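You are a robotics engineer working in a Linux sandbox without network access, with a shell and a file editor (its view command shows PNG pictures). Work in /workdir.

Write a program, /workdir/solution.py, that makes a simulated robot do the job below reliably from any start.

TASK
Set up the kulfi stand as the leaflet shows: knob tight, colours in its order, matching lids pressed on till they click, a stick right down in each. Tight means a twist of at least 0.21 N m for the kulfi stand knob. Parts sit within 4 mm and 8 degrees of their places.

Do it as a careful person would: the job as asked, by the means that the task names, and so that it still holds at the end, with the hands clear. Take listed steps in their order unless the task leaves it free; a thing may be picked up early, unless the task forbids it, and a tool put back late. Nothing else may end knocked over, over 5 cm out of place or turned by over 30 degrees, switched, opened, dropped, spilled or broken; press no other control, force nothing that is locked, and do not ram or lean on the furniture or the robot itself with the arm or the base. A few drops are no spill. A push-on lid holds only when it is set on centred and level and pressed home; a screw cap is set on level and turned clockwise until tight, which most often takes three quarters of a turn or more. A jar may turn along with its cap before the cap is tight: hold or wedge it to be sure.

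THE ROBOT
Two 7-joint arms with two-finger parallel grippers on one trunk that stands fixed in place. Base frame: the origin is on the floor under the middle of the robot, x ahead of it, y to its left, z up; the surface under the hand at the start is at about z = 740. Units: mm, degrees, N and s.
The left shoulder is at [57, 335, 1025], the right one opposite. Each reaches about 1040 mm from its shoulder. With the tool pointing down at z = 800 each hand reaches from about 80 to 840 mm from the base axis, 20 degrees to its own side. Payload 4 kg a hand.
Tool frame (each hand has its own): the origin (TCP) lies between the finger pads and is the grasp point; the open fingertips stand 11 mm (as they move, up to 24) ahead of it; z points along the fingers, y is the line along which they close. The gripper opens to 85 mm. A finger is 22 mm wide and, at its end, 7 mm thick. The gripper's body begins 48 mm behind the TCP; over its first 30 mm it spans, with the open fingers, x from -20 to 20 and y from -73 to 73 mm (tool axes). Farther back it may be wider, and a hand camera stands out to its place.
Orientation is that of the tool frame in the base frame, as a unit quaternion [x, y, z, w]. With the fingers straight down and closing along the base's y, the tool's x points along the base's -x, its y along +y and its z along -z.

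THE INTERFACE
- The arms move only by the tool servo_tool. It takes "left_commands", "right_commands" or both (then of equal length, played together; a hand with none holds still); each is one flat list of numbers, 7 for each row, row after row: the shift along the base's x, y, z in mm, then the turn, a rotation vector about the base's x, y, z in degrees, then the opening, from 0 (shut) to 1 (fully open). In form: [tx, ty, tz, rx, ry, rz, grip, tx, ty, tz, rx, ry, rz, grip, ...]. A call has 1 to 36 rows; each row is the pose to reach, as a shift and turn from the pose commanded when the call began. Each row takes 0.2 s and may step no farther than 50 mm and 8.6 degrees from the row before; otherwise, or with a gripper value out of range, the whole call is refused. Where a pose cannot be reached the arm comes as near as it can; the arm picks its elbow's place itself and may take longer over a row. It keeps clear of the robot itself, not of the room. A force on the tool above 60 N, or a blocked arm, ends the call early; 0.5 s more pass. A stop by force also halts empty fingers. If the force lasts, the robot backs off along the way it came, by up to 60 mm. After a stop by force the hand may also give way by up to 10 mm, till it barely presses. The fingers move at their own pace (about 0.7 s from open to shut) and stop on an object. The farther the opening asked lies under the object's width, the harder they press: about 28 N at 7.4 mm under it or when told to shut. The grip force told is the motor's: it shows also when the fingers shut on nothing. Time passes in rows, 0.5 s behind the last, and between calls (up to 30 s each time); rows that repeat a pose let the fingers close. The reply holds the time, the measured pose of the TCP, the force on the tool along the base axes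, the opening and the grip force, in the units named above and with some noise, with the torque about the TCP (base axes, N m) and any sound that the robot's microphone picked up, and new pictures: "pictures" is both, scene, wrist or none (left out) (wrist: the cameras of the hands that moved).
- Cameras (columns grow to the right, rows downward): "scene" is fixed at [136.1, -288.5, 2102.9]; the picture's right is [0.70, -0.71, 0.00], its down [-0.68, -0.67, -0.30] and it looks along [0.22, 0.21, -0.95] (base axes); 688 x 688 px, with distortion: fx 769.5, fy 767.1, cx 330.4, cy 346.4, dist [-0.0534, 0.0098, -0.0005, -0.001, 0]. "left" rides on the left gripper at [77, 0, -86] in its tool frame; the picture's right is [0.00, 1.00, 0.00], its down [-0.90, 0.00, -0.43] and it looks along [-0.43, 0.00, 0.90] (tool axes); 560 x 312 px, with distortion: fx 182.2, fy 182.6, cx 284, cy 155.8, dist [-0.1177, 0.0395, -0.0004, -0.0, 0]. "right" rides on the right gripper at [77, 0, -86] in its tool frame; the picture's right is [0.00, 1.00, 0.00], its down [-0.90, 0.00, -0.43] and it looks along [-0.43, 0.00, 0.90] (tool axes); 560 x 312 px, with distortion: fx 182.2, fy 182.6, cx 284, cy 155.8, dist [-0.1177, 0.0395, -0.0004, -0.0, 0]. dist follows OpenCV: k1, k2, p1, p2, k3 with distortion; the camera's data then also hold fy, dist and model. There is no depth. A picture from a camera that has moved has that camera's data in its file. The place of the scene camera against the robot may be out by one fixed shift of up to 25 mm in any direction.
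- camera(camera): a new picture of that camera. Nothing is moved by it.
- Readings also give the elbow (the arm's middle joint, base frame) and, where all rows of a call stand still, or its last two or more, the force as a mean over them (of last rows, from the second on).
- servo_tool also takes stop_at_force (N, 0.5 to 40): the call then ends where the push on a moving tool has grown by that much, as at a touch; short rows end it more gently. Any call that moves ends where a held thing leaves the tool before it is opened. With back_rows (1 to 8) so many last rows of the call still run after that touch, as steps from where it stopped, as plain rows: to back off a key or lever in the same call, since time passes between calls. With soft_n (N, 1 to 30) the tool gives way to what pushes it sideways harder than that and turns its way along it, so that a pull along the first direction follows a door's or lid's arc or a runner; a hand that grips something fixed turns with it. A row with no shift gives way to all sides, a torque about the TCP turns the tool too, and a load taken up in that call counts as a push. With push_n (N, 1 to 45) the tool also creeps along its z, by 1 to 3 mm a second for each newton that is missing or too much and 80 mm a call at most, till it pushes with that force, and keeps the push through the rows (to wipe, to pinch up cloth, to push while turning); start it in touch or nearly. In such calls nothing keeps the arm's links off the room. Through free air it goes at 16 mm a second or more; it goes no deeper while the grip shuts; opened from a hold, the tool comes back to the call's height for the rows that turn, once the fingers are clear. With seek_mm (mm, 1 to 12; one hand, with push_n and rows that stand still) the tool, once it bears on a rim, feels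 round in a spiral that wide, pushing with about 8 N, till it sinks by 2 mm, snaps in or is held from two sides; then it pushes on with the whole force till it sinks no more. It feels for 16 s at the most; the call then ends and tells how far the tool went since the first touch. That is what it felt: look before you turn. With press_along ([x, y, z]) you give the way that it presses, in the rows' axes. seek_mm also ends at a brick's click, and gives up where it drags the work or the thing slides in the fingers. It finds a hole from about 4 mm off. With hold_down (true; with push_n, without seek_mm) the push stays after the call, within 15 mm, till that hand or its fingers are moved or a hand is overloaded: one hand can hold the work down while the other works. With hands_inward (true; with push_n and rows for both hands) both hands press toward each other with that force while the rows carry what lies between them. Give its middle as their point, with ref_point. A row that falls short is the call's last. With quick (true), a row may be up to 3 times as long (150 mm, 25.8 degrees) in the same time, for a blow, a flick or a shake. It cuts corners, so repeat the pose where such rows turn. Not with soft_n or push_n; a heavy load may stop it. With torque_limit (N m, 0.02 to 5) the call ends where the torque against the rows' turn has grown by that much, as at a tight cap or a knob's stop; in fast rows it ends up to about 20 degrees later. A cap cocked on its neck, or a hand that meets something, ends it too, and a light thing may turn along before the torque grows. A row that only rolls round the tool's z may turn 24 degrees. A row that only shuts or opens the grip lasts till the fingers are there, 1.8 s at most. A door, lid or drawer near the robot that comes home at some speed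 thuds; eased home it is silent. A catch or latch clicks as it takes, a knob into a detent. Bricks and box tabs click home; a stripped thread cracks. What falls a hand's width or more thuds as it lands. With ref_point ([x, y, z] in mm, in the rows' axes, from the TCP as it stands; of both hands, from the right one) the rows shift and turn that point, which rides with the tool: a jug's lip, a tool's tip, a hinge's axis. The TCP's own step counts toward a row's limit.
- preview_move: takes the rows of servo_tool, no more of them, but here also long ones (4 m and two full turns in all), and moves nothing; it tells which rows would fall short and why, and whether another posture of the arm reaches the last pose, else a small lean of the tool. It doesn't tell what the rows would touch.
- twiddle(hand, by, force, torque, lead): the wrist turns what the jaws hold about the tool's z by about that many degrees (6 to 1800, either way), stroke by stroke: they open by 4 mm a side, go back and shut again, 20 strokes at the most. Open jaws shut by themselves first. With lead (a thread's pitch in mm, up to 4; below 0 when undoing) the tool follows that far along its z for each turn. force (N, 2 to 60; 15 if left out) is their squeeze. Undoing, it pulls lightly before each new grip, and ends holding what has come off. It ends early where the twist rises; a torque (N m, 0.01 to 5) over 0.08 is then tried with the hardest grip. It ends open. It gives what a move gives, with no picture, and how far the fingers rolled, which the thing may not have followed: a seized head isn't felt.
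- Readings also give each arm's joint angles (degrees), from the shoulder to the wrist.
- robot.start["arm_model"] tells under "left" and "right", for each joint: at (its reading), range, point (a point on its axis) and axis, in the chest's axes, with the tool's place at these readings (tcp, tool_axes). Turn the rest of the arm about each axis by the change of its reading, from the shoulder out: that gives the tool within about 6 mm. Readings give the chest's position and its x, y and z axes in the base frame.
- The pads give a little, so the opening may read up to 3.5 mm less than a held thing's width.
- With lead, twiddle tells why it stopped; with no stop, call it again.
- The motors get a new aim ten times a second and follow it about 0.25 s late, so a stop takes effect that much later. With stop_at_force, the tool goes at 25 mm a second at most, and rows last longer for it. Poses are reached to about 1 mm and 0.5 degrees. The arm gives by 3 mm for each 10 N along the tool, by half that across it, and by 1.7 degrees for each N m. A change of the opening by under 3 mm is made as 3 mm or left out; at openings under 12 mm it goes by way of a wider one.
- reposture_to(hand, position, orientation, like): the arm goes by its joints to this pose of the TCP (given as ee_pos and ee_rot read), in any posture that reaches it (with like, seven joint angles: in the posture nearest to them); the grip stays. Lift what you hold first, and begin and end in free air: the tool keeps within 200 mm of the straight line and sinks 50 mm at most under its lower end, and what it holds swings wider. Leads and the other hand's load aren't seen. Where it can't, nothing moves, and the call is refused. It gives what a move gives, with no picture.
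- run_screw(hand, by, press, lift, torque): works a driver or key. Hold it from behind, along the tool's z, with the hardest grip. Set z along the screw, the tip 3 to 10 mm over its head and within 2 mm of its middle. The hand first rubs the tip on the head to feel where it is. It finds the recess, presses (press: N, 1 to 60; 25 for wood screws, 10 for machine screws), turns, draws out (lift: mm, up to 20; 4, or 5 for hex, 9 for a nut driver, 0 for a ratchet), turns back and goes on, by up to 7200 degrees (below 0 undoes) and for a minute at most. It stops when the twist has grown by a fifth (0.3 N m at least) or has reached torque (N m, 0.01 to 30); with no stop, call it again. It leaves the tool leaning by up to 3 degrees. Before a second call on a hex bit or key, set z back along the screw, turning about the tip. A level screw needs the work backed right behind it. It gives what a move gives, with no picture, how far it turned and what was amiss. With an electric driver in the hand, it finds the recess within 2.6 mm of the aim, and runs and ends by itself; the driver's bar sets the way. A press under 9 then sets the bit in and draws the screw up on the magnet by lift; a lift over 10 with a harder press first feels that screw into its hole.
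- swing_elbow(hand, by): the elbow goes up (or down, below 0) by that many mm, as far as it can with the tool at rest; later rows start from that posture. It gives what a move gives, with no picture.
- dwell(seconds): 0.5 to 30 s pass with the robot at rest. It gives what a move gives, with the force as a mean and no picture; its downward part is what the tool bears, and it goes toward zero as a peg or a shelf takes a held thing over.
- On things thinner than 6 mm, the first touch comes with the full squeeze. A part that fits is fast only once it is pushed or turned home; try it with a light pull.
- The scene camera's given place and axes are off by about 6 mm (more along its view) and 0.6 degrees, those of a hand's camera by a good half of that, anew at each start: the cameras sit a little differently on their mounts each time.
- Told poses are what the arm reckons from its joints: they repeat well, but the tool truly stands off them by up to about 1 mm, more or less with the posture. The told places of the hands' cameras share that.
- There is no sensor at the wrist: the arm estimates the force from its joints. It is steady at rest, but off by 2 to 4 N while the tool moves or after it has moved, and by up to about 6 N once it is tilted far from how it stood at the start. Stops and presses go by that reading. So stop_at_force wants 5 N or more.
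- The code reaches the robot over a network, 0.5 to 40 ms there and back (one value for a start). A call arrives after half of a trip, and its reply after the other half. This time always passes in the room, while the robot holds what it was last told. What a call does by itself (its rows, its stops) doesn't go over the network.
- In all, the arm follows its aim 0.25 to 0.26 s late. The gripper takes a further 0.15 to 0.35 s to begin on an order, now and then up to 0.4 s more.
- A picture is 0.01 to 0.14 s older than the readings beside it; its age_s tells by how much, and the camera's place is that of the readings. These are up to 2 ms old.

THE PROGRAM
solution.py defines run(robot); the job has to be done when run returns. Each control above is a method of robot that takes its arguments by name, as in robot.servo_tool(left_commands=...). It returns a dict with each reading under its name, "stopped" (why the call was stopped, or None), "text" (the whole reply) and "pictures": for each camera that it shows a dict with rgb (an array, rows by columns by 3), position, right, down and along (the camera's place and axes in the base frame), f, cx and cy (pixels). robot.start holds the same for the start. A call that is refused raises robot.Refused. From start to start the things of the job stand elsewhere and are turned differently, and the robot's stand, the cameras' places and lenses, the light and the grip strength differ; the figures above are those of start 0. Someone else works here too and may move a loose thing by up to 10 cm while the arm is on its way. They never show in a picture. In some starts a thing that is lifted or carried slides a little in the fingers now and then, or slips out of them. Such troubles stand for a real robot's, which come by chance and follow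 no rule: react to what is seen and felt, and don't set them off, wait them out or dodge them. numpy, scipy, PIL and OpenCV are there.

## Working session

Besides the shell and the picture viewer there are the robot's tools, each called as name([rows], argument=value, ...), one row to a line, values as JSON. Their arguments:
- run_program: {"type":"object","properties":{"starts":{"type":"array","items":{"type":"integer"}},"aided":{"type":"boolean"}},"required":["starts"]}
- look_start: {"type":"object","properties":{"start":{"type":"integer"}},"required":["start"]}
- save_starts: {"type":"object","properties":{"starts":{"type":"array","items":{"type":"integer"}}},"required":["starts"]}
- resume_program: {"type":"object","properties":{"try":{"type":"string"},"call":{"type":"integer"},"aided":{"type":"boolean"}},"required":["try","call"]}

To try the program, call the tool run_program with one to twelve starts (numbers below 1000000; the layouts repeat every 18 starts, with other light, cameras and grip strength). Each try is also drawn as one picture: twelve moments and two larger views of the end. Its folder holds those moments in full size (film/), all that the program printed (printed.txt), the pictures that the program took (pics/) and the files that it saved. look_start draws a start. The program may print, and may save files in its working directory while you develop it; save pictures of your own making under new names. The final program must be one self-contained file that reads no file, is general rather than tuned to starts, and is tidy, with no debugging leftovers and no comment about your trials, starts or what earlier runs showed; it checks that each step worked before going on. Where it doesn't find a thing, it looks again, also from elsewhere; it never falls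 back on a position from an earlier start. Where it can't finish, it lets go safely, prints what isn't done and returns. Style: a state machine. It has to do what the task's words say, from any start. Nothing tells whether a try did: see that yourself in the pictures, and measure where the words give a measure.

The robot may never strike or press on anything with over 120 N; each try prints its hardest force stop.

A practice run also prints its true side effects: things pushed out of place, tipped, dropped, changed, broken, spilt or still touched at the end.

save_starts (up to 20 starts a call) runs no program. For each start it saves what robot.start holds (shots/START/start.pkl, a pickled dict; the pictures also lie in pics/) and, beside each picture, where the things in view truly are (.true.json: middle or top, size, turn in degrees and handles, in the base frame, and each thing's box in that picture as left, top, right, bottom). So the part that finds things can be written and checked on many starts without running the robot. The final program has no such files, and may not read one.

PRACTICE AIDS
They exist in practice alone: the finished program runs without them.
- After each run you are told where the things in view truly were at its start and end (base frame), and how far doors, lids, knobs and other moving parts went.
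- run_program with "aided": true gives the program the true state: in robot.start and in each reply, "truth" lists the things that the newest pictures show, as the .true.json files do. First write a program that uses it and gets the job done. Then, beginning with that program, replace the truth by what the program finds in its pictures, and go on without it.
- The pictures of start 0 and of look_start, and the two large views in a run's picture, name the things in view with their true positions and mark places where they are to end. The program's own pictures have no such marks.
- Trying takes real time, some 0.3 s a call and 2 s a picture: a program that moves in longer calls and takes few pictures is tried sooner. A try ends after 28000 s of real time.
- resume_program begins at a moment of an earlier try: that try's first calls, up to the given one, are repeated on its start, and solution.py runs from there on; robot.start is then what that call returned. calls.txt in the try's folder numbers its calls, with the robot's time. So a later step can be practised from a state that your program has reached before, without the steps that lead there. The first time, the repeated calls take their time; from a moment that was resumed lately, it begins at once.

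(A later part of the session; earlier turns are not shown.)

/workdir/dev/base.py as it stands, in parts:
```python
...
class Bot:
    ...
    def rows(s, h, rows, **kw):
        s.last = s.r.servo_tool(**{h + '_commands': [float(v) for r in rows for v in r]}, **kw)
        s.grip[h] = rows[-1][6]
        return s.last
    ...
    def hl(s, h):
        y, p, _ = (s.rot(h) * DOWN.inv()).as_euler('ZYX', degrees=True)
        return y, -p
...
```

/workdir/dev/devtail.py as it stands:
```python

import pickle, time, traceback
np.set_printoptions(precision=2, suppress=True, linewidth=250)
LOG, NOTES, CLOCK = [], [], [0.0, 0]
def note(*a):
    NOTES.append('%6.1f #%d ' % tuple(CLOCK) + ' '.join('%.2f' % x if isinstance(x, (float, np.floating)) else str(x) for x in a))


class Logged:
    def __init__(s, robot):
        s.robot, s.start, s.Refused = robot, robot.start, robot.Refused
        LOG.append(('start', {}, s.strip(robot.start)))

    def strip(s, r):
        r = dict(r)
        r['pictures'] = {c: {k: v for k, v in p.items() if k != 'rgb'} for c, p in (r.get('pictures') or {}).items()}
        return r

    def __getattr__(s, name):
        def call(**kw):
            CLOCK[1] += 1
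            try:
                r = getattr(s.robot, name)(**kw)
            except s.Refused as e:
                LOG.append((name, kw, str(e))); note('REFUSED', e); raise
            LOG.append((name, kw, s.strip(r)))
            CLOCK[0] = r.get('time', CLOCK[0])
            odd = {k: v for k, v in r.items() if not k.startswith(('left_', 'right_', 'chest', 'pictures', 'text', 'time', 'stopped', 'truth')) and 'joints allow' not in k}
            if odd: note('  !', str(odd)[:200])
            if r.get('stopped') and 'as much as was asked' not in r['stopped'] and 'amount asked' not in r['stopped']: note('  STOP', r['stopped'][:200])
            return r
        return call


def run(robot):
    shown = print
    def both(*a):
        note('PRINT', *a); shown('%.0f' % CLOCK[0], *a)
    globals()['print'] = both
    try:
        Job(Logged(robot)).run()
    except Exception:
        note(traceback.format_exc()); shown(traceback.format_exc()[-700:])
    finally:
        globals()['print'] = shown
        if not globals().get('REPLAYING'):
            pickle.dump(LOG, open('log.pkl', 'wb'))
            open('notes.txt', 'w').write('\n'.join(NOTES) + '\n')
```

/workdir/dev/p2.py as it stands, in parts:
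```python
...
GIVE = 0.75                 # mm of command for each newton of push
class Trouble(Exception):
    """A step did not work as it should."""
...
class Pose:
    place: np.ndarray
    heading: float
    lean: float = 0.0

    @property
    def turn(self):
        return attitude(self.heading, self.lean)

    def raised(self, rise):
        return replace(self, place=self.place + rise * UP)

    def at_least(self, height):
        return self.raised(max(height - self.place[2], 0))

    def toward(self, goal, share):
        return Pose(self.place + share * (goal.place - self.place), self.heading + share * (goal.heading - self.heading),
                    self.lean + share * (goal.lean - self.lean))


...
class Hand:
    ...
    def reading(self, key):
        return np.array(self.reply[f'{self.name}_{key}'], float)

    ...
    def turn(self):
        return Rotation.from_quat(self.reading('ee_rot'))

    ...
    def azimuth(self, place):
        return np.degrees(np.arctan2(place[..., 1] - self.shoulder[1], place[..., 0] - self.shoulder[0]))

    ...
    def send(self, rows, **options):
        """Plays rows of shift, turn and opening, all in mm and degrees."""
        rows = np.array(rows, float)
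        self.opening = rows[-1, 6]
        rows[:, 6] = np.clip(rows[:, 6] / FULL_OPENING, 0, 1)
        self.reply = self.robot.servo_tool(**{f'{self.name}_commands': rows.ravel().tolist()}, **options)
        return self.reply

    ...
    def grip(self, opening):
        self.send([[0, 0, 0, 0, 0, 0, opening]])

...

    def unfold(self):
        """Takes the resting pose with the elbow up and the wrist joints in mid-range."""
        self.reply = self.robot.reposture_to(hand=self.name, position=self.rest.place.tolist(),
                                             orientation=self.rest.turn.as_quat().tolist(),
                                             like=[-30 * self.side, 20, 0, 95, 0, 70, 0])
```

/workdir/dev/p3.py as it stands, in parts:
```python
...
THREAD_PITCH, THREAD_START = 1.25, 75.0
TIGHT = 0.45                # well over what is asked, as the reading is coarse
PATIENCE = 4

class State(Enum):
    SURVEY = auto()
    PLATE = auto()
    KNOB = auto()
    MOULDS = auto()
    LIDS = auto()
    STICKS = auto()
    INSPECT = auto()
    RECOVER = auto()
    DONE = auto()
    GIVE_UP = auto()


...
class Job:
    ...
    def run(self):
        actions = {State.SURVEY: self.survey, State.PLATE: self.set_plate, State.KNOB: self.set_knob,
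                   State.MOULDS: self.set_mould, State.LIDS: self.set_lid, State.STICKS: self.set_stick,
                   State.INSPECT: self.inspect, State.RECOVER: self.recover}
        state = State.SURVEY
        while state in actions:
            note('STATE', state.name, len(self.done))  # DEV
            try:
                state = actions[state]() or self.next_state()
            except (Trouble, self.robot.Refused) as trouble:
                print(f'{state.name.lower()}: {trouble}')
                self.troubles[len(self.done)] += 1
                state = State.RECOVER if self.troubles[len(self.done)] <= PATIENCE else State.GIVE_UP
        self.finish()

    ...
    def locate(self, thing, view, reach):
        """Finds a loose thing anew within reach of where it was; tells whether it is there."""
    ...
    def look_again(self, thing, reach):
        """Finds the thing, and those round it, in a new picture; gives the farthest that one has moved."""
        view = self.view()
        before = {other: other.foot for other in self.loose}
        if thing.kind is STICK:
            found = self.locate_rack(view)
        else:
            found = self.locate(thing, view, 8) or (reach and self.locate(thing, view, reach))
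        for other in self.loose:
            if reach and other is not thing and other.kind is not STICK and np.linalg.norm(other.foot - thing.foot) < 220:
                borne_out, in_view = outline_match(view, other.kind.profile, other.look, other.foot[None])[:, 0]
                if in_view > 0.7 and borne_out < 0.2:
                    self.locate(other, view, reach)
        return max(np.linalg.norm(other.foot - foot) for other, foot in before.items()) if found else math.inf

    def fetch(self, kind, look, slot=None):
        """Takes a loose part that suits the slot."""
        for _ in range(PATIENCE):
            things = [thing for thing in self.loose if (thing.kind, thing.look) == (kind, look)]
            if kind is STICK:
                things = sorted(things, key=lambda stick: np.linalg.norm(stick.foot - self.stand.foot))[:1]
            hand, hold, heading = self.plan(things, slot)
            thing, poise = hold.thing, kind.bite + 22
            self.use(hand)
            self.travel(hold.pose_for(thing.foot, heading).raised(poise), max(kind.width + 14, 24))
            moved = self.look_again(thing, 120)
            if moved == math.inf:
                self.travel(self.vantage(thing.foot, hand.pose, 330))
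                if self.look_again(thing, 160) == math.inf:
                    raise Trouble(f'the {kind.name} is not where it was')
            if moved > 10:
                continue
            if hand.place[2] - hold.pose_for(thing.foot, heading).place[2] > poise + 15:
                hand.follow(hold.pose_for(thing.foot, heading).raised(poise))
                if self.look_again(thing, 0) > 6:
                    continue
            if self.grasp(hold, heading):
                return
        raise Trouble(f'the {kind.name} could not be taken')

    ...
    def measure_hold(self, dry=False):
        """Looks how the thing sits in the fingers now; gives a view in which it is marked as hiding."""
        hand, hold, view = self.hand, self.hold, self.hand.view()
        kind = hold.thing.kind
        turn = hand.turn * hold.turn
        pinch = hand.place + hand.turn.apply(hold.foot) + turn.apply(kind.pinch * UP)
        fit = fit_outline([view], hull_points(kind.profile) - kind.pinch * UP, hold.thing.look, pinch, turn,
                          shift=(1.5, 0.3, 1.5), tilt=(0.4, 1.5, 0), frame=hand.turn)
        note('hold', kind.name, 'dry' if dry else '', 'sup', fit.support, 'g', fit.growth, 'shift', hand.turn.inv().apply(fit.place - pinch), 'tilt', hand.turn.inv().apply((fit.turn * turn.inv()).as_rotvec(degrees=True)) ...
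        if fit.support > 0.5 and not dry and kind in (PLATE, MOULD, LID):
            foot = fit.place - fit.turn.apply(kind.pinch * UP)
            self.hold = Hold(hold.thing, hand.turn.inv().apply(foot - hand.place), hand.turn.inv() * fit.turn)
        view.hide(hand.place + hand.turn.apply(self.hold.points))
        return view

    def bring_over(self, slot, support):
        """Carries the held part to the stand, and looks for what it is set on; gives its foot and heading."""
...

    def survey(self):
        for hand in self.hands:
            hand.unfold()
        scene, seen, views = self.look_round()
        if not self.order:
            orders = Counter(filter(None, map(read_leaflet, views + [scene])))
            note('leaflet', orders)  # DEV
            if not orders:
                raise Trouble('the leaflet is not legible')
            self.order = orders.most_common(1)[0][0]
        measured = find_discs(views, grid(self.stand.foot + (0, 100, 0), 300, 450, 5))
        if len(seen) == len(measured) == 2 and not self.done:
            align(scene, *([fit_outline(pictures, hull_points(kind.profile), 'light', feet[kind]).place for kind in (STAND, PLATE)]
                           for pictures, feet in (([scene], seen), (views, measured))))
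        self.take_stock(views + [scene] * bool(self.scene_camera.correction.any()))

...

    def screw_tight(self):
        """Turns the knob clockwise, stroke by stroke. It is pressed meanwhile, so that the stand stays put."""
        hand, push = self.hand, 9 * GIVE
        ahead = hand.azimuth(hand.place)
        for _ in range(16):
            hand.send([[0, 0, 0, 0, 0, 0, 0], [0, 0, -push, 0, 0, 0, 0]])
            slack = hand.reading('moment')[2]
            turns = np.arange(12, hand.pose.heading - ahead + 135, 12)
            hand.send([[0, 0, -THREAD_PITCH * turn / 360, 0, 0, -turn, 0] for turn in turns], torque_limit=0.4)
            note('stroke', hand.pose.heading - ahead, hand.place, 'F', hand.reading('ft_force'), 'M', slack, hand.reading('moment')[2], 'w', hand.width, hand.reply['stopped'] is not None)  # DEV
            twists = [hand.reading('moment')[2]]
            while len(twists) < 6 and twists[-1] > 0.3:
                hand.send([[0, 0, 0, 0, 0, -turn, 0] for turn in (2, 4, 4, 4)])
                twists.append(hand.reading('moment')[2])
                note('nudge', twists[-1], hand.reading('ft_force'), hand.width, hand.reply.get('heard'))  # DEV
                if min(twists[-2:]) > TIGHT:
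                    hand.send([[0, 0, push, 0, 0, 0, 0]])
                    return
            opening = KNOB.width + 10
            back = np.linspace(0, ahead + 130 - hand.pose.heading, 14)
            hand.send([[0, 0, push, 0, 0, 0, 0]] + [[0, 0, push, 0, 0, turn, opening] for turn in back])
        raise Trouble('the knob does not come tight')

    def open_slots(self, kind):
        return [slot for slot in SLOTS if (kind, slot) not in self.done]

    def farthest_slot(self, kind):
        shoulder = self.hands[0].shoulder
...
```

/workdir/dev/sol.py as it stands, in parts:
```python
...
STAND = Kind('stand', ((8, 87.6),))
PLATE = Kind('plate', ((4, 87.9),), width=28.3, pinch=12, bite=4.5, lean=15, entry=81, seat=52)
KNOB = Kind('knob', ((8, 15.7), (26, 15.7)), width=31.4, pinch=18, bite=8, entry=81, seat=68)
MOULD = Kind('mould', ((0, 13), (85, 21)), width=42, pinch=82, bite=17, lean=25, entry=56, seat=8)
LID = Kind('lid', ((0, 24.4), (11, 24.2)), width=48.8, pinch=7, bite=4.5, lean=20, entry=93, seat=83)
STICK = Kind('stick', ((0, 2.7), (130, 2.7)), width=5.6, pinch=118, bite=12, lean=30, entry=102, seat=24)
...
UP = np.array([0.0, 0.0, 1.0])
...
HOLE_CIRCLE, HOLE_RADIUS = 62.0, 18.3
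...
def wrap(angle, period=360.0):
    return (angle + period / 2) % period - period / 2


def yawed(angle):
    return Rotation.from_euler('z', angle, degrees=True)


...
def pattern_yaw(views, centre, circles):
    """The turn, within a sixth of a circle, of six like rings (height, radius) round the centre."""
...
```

View /workdir/v/a.png

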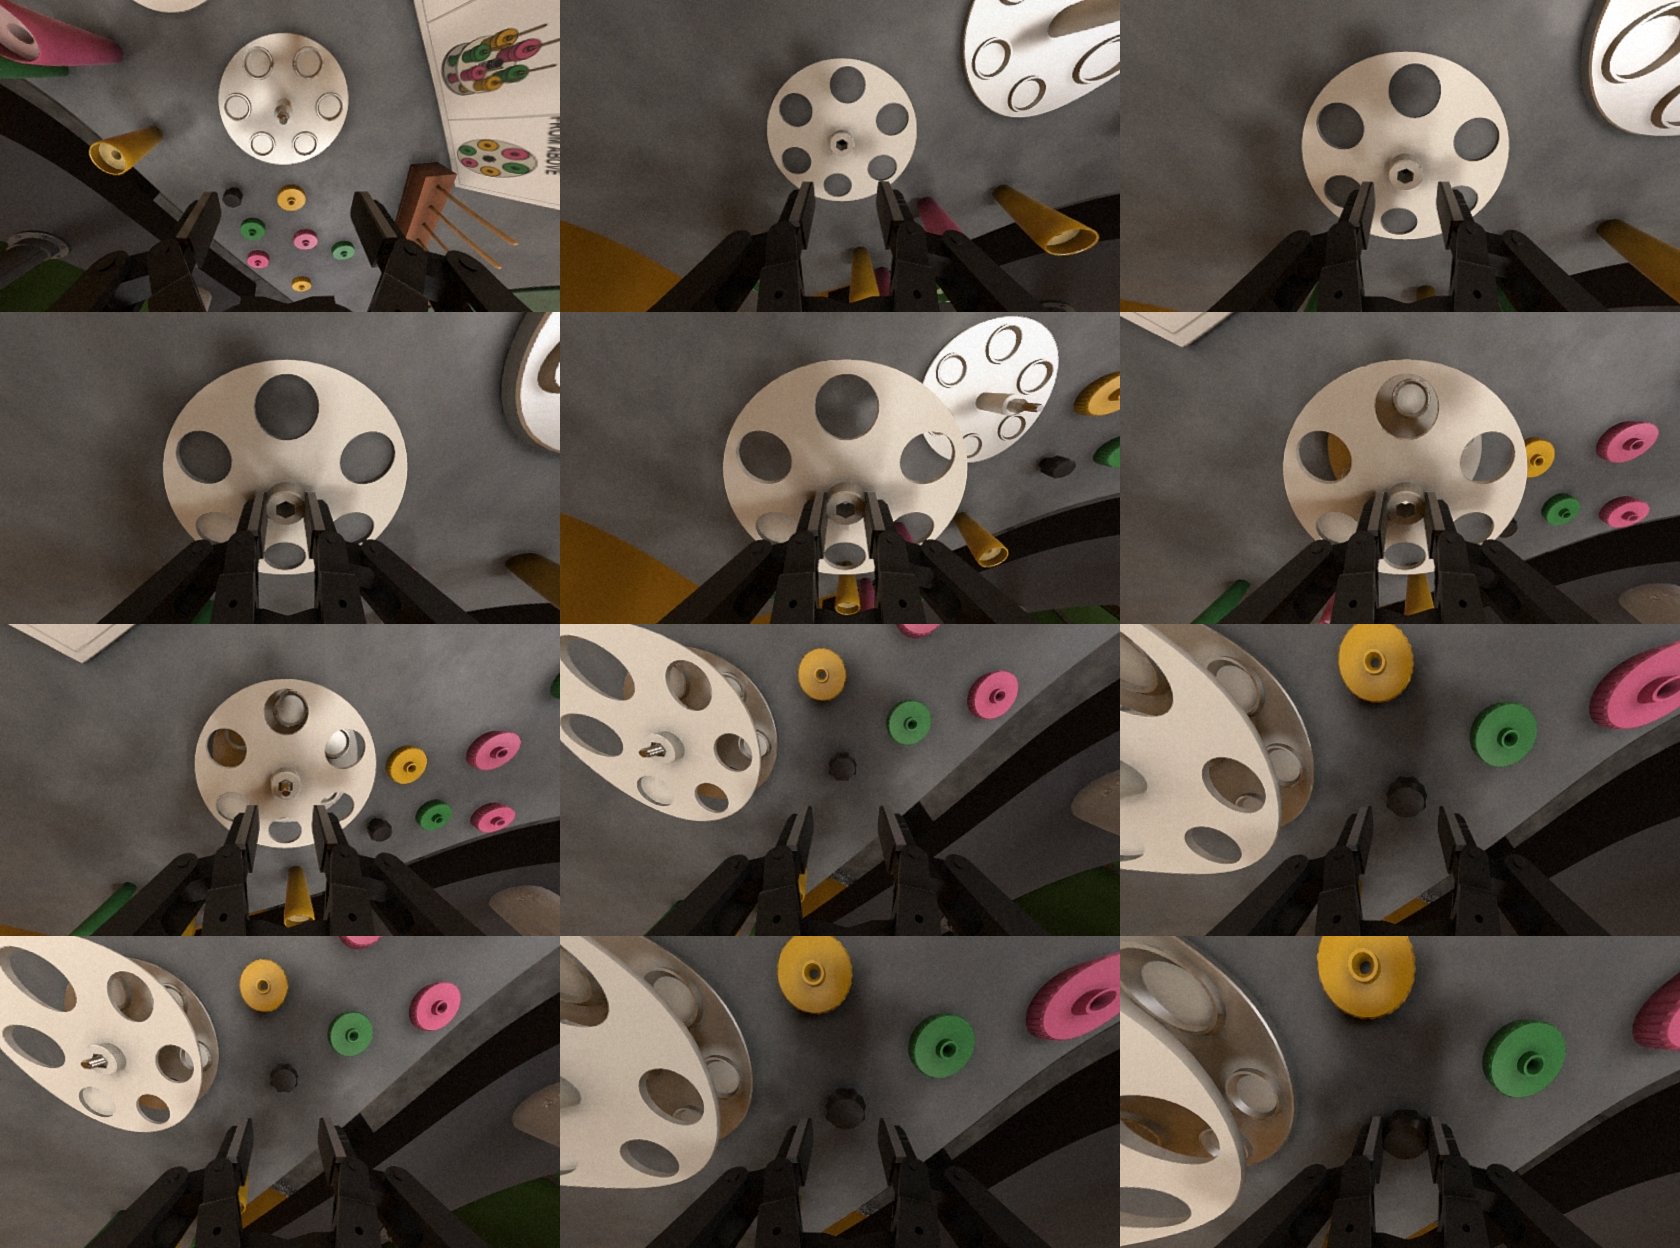

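```bash
cd /workdir/dev; cat > e8.py <<'EOF'
def run(robot):
    b = Bot(robot); h = 'left'
    robot.camera(camera='left')
    def sh(tag):
        l = b.last
        print(tag, 'hd %.1f' % b.hl(h)[0], l[h + '_ee_pos'][2], 'Fz', l[h + '_ft_force'][2], 'Mz', l[h + '_moment'][2], 'w', l[h + '_gripper_width'], [t['yaw'] for t in l['truth'] if 'stand' in t['name'] or 'plate' in t['name']], bool(l['stopped']), l.get('heard', ''))
    def R(rows, **kw): b.rows(h, rows, **kw)
    push = 6.75; o = 41.4 / 85
    def verify(n):
        for i in range(n):
            R([[0, 0, 0, 0, 0, -a, 0] for a in (2, 4, 4, 4)]); sh('nudge')
    R([[0] * 7, [0, 0, -push, 0, 0, 0, 0]]); sh('press')
    verify(4)
    R([[0, 0, 0, 0, 0, 0, o]] * 3); sh('open')
    R([[0, 0, push, 0, 0, 0, o]] * 2); sh('up')
    R([[0] * 7, [0, 0, -push, 0, 0, 0, 0]]); sh('press')
    R([[0, 0, -1.25 * a / 360, 0, 0, -a, 0] for a in range(12, 200, 12)], torque_limit=.4); sh('stroke')
    R([[0, 0, -push, 0, 0, 0, 0]] * 3); sh('press')
    verify(6)
    R([[0, 0, 0, 0, 0, 0, o]] * 3); sh('open')
    R([[0, 0, push, 0, 0, 10 * k, o] for k in range(1, 10)]); sh('back')
    R([[0] * 7, [0, 0, -push, 0, 0, 0, 0]]); sh('press')
    R([[0, 0, -1.25 * a / 360, 0, 0, -a, 0] for a in range(12, 80, 12)], torque_limit=.4); sh('stroke')
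    R([[0, 0, -push, 0, 0, 0, 0]] * 3); sh('press')
    verify(4)
    R([[0, 0, 0, 0, 0, 0, o]] * 3); sh('open')
EOF
cat base.py e8.py > ../solution.py
```

```text
(no output)
```

resume_program(try="012_start18", call=82, aided=true)

```text
start 18: the program crashed; ended at 213 s after 19 calls; force stops 0; side effects: none; picture: runs/014_start18/film.png
truly, at the start (base frame, mm): kulfi stand middle [540.0, -43.0, 780.0], turned -93.0 degrees; holed kulfi plate middle [541.0, 195.0, 748.0], turned -96.0 degrees; filled kulfi mould middle [353.0, 32.0, 782.0], turned 2.0 degrees; kulfi stick middle [679.0, -265.0, 813.0], turned -118.0 degrees; filled kulfi mould middle [452.0, 352.0, 782.0], turned 150.0 degrees; kulfi stick middle [662.0, -302.0, 813.0], turned -118.0 degrees; filled kulfi mould middle [279.0, 263.0, 782.0], turned 107.0 degrees; kulfi stick middle [642.0, -336.0, 813.0], turned -118.0 degrees; filled kulfi mould middle [352.0, 270.0, 782.0], turned 136.0 degrees; kulfi stick middle [624.0, -373.0, 813.0], turned -118.0 degrees; filled kulfi mould middle [320.0, 168.0, 782.0], turned 44.0 degrees; kulfi stick middle [605.0, -408.0, 813.0], turned -118.0 degrees; filled kulfi mould middle [395.0, 139.0, 782.0], turned 69.0 degrees; kulfi stick middle [585.0, -442.0, 813.0], turned -118.0 degrees; kulfi stand knob middle [391.0, -119.0, 753.0], turned -119.0 degrees; kulfi mould lid middle [343.0, -427.0, 749.0], turned -40.0 degrees
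truly, at the end (base frame, mm): kulfi stand middle [542.0, -44.0, 780.0], turned -105.0 degrees; holed kulfi plate middle [542.0, -44.0, 800.0], turned -100.0 degrees; filled kulfi mould middle [353.0, 32.0, 782.0], turned 2.0 degrees; kulfi stick middle [679.0, -265.0, 813.0], turned -118.0 degrees; filled kulfi mould middle [452.0, 352.0, 782.0], turned 150.0 degrees; kulfi stick middle [662.0, -302.0, 813.0], turned -118.0 degrees; filled kulfi mould middle [279.0, 263.0, 782.0], turned 107.0 degrees; kulfi stick middle [642.0, -336.0, 813.0], turned -118.0 degrees; filled kulfi mould middle [352.0, 270.0, 782.0], turned 136.0 degrees; kulfi stick middle [624.0, -373.0, 813.0], turned -118.0 degrees; filled kulfi mould middle [320.0, 168.0, 782.0], turned 44.0 degrees; kulfi stick middle [605.0, -408.0, 813.0], turned -118.0 degrees; filled kulfi mould middle [395.0, 139.0, 782.0], turned 69.0 degrees; kulfi stick middle [585.0, -442.0, 813.0], turned -118.0 degrees; kulfi stand knob middle [542.0, -44.0, 821.0], turned -161.0 degrees; kulfi mould lid middle [343.0, -427.0, 749.0], turned -40.0 degrees
press hd 91.9 842.8 Fz 11.7 Mz -0.19 w 31.1 [-93.0, -88.0, 30.0] False 
nudge hd 88.1 841.8 Fz 10.5 Mz -0.02 w 30.1 [-93.0, -88.0, 20.0] False 
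nudge hd 83.8 841.8 Fz 11.8 Mz -0.11 w 30.1 [-93.0, -88.0, 16.0] False 
nudge hd 80.0 841.8 Fz 12.4 Mz -0.02 w 30.1 [-93.0, -88.0, 12.0] False 
nudge hd 75.9 841.7 Fz 10.5 Mz 0.0 w 30.1 [-93.0, -88.0, 8.0] False 
open hd 75.9 841.7 Fz 0.1 Mz -0.02 w 41.6 [-93.0, -88.0, 8.0] False 
up hd 75.9 841.8 Fz 0.1 Mz -0.01 w 41.6 [-93.0, -88.0, 8.0] False 
press hd 75.9 842.2 Fz 12.3 Mz -0.04 w 30.1 [-93.0, -88.0, 8.0] False 
stroke hd -74.8 841.2 Fz 0.9 Mz -0.32 w 30.1 [-90.0, -85.0, -142.0] True 
press hd -74.6 841.2 Fz 13.0 Mz -0.12 w 30.1 [-90.0, -85.0, -142.0] False 
nudge hd -77.5 841.1 Fz 9.8 Mz 0.46 w 30.4 [-92.0, -87.0, -144.0] False 
nudge hd -81.4 841.0 Fz 7.7 Mz 0.26 w 30.4 [-94.0, -89.0, -148.0] False 
nudge hd -85.5 841.0 Fz 11.3 Mz 0.24 w 30.4 [-97.0, -92.0, -152.0] False 
nudge hd -89.5 840.9 Fz 9.8 Mz 0.23 w 30.4 [-100.0, -95.0, -155.0] False 
nudge hd -93.5 840.7 Fz 11.2 Mz 0.42 w 30.4 [-103.0, -98.0, -158.0] False 
nudge hd -97.4 840.3 Fz 11.1 Mz 0.27 w 30.8 [-105.0, -100.0, -161.0] False 
open hd -97.2 840.2 Fz 2.8 Mz -0.24 w 41.9 [-105.0, -100.0, -161.0] False 
Traceback (most recent call last):
  File "solution.py", line 83, in run
    R([[0, 0, push, 0, 0, 10 * k, o] for k in range(1, 10)]); sh('back')
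    ~^^^^^^^^^^^^^^^^^^^^^^^^^^^^^^^^^^^^^^^^^^^^^^^^^^^^^^^
  File "solution.py", line 69, in R
    def R(rows, **kw): b.rows(h, rows, **kw)
                       ~~~~~~^^^^^^^^^^^^^^^
  File "solution.py", line 21, in rows
    s.last = s.r.servo_tool(**{h + '_commands': [float(v) for r in rows for v in r]}, **kw)
             ~~~~~~~~~~~~~~^^^^^^^^^^^^^^^^^^^^^^^^^^^^^^^^^^^^^^^^^^^^^^^^^^^^^^^^^^^^^^^^
Refused: row 1 steps farther than a row can; nothing moved
```

```bash
cd /workdir/runs; cat 014_start18/printed.txt | cut -c1-200
```

```text
press hd 91.9 842.8 Fz 11.7 Mz -0.19 w 31.1 [-93.0, -88.0, 30.0] False 
nudge hd 88.1 841.8 Fz 10.5 Mz -0.02 w 30.1 [-93.0, -88.0, 20.0] False 
nudge hd 83.8 841.8 Fz 11.8 Mz -0.11 w 30.1 [-93.0, -88.0, 16.0] False 
nudge hd 80.0 841.8 Fz 12.4 Mz -0.02 w 30.1 [-93.0, -88.0, 12.0] False 
nudge hd 75.9 841.7 Fz 10.5 Mz 0.0 w 30.1 [-93.0, -88.0, 8.0] False 
open hd 75.9 841.7 Fz 0.1 Mz -0.02 w 41.6 [-93.0, -88.0, 8.0] False 
up hd 75.9 841.8 Fz 0.1 Mz -0.01 w 41.6 [-93.0, -88.0, 8.0] False 
press hd 75.9 842.2 Fz 12.3 Mz -0.04 w 30.1 [-93.0, -88.0, 8.0] False 
stroke hd -74.8 841.2 Fz 0.9 Mz -0.32 w 30.1 [-90.0, -85.0, -142.0] True 
press hd -74.6 841.2 Fz 13.0 Mz -0.12 w 30.1 [-90.0, -85.0, -142.0] False 
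nudge hd -77.5 841.1 Fz 9.8 Mz 0.46 w 30.4 [-92.0, -87.0, -144.0] False 
nudge hd -81.4 841.0 Fz 7.7 Mz 0.26 w 30.4 [-94.0, -89.0, -148.0] False 
nudge hd -85.5 841.0 Fz 11.3 Mz 0.24 w 30.4 [-97.0, -92.0, -152.0] False 
nudge hd -89.5 840.9 Fz 9.8 Mz 0.23 w 30.4 [-100.0, -95.0, -155.0] False 
nudge hd -93.5 840.7 Fz 11.2 Mz 0.42 w 30.4 [-103.0, -98.0, -158.0] False 
nudge hd -97.4 840.3 Fz 11.1 Mz 0.27 w 30.8 [-105.0, -100.0, -161.0] False 
open hd -97.2 840.2 Fz 2.8 Mz -0.24 w 41.9 [-105.0, -100.0, -161.0] False 
Traceback (most recent call last):
  File "solution.py", line 83, in run
    R([[0, 0, push, 0, 0, 10 * k, o] for k in range(1, 10)]); sh('back')
    ~^^^^^^^^^^^^^^^^^^^^^^^^^^^^^^^^^^^^^^^^^^^^^^^^^^^^^^^
  File "solution.py", line 69, in R
    def R(rows, **kw): b.rows(h, rows, **kw)
                       ~~~~~~^^^^^^^^^^^^^^^
  File "solution.py", line 21, in rows
    s.last = s.r.servo_tool(**{h + '_commands': [float(v) for r in rows for v in r]}, **kw)
             ~~~~~~~~~~~~~~^^^^^^^^^^^^^^^^^^^^^^^^^^^^^^^^^^^^^^^^^^^^^^^^^^^^^^^^^^^^^^^^
Refused: row 1 steps farther than a row can; nothing moved
```

```bash
cd /workdir/dev; python - <<'EOF'
s=open('p3.py').read()
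a=s.index("    def screw_tight(self):"); b=s.index("    def open_slots")
s=s[:a]+'''    def screw_tight(self):
        """Turns the knob clockwise, stroke by stroke. It is pressed meanwhile, so that the stand stays put."""
        hand, push, opening = self.hand, 10 * GIVE, KNOB.width + 10
        ahead = hand.azimuth(hand.place)
        for _ in range(24):
            hand.send([[0, 0, 0, 0, 0, 0, 0], [0, 0, -push, 0, 0, 0, 0]])
            before, twists = hand.twist, []
            turns = np.arange(12, max(hand.pose.heading - ahead + 135, 13), 12)
            stopped = hand.send([[0, 0, -THREAD_PITCH * turn / 360, 0, 0, -turn, 0] for turn in turns],
                                torque_limit=0.35)['stopped']
            note('stroke', hand.pose.heading - ahead, hand.place, 'F', hand.reading('ft_force'), 'M', before, hand.twist, 'w', hand.width, bool(stopped))  # DEV
            if stopped:
                hand.send([[0, 0, -push, 0, 0, 0, 0]])
            if stopped or hand.twist - before > TIGHT:
                for _ in range(3):
                    hand.send([[0, 0, 0, 0, 0, -turn, 0] for turn in (2, 4, 4)])
                    twists.append(hand.twist)
            hand.grip(opening)
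            if twists: note('nudges', twists, 'open', hand.twist)  # DEV
            if twists and np.mean(twists[1:]) - hand.twist > TIGHT:
                hand.send([[0, 0, push, 0, 0, 0, opening]])
                return
            back = ahead + 130 - hand.pose.heading
            hand.send([[0, 0, push, 0, 0, turn, opening] for turn in np.linspace(0, back, 2 + int(back / 23))])
        raise Trouble('the knob does not come tight')

'''+s[b:]
s=s.replace("TIGHT = 0.45                # well over what is asked, as the reading is coarse","TIGHT = 0.3                 # over what is asked, as the reading is coarse")
s=s.replace('''                if self.look_again(thing, 0) > 6:
                    continue
''','''                if 6 < self.look_again(thing, 120) < math.inf:
                    continue
''')
s=s.replace("found = self.locate(thing, view, 8) or (reach and self.locate(thing, view, reach))","found = self.locate(thing, view, 8) or self.locate(thing, view, reach)")
s=s.replace("if reach and other is not thing","if other is not thing")
s=s.replace('''            foot = fit.place - fit.turn.apply(kind.pinch * UP)
''','''            foot = fit.place - fit.turn.apply(kind.pinch * UP)
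            if kind is PLATE:
                yaw = pattern_yaw([view], foot, ((foot[2] + kind.height, HOLE_RADIUS),))
                note('held yaw change', wrap(yaw - fit.turn.as_euler('ZYX', degrees=True)[0], 60))  # DEV
                fit.turn = yawed(yaw - fit.turn.as_euler('ZYX', degrees=True)[0]) * fit.turn
''')
s=s.replace('''    def survey(self):
        for hand in self.hands:
            hand.unfold()
        scene,''','''    def unfold(self):
        for hand in self.hands:
            hand.unfold()
        return State.SURVEY

    def survey(self):
        scene,''')
s=s.replace("class State(Enum):\n","class State(Enum):\n    UNFOLD = auto()\n")
s=s.replace("actions = {State.SURVEY: self.survey,","actions = {State.UNFOLD: self.unfold, State.SURVEY: self.survey,")
s=s.replace('''        state = State.SURVEY
        while''','''        state = State.UNFOLD
        state = resume(self, state)  # DEV
        while''')
s=s.replace("note('STATE', state.name, len(self.done))  # DEV","snapshot(self, state)  # DEV")
open('p3.py','w').write(s)
s=open('p2.py').read()
s=s.replace('''    @property
    def pose(self):
        heading, pitch''','''    @property
    def twist(self):
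        """The torque against a clockwise turn."""
        return float(self.reading('moment')[2])

    @property
    def pose(self):
        heading, pitch''')
open('p2.py','w').write(s)
s=open('devtail.py').read()
s=s.replace('''class Logged:''','''SNAPS = {}
KINDS = {k.name: k for k in (STAND, PLATE, KNOB, MOULD, LID, STICK)}


class Pk(pickle.Pickler):
    def persistent_id(s, o):
        if isinstance(o, Logged): return 'robot'
        if isinstance(o, Kind): return o.name
        if isinstance(o, type) and globals().get(o.__name__) is o and o.__module__ == __name__: return 'class ' + o.__name__


def snapshot(job, state):
    note('STATE', state.name, len(job.done))
    f = io.BytesIO(); Pk(f).dump((job.__dict__, state.name)); SNAPS[CLOCK[1]] = f.getvalue()


def resume(job, state):
    if not globals().get('SNAP'): return state
    class Up(pickle.Unpickler):
        def persistent_load(s, k):
            return job.robot if k == 'robot' else globals()[k[6:]] if k.startswith('class ') else KINDS[k]
    d, name = Up(io.BytesIO(base64.b64decode(SNAP))).load()
    job.__dict__.update(d)
    return State[name]


class Logged:''')
s=s.replace("import pickle, time, traceback","import pickle, time, traceback, io, base64")
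s=s.replace("pickle.dump(LOG, open('log.pkl', 'wb'))","pickle.dump((LOG, SNAPS), open('log.pkl', 'wb'))")
open('devtail.py','w').write(s)
EOF
cat > build.py <<'EOF'
import sys,re,pickle,base64
src=''.join(open('/workdir/dev/'+f).read() for f in ('p1.py','p2.py','p3.py'))
if len(sys.argv)>1 and sys.argv[1]=='final':
    src=''.join(l for l in src.splitlines(True) if not l.rstrip().endswith('# DEV'))
else:
    src+=open('/workdir/dev/devtail.py').read()
    open('/workdir/dev/sol.py','w').write(src)
    if len(sys.argv)>2:
        LOG,SN=pickle.load(open('/workdir/runs/%s/log.pkl'%sys.argv[1],'rb'))
        src+='\nSNAP = %r\nCLOCK[1] = %s\n'%(base64.b64encode(SN[int(sys.argv[2])]).decode(),sys.argv[2])
    if len(sys.argv)>3: src+=open(sys.argv[3]).read()
open('/workdir/solution.py','w').write(src)
print(len(src.splitlines()),'lines')
EOF
python build.py; cat > t2.py <<'EOF'
import pickle,runpy
g=runpy.run_path('/workdir/solution.py')
class R:
    start=pickle.load(open('/workdir/shots/0/start.pkl','rb'))
    class Refused(Exception): pass
g=g['run'].__globals__
job=g['Job'](g['Logged'](R()))
job.loose=[g['Thing'](g['MOULD'],'pink',g['UP'])]; job.done={(g['MOULD'],1)}; job.stand_for={job.hand:1}
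g['snapshot'](job,g['State'].KNOB)
g['SNAP']=g['base64'].b64encode(g['SNAPS'][0])
print(g['resume'](job,None),job.loose,job.stand_for,job.hand in job.hands)
EOF
python t2.py
```

```text
1342 lines
State.KNOB [Thing(kind=Kind(name='mould', profile=((0, 13), (85, 21)), width=42, pinch=82, bite=17, lean=25, entry=56, seat=8), look='pink', foot=array([0., 0., 1.]), yaw=0.0)] {<<run_path>.Hand object at 0x7f11248aa350>: 1} True
```

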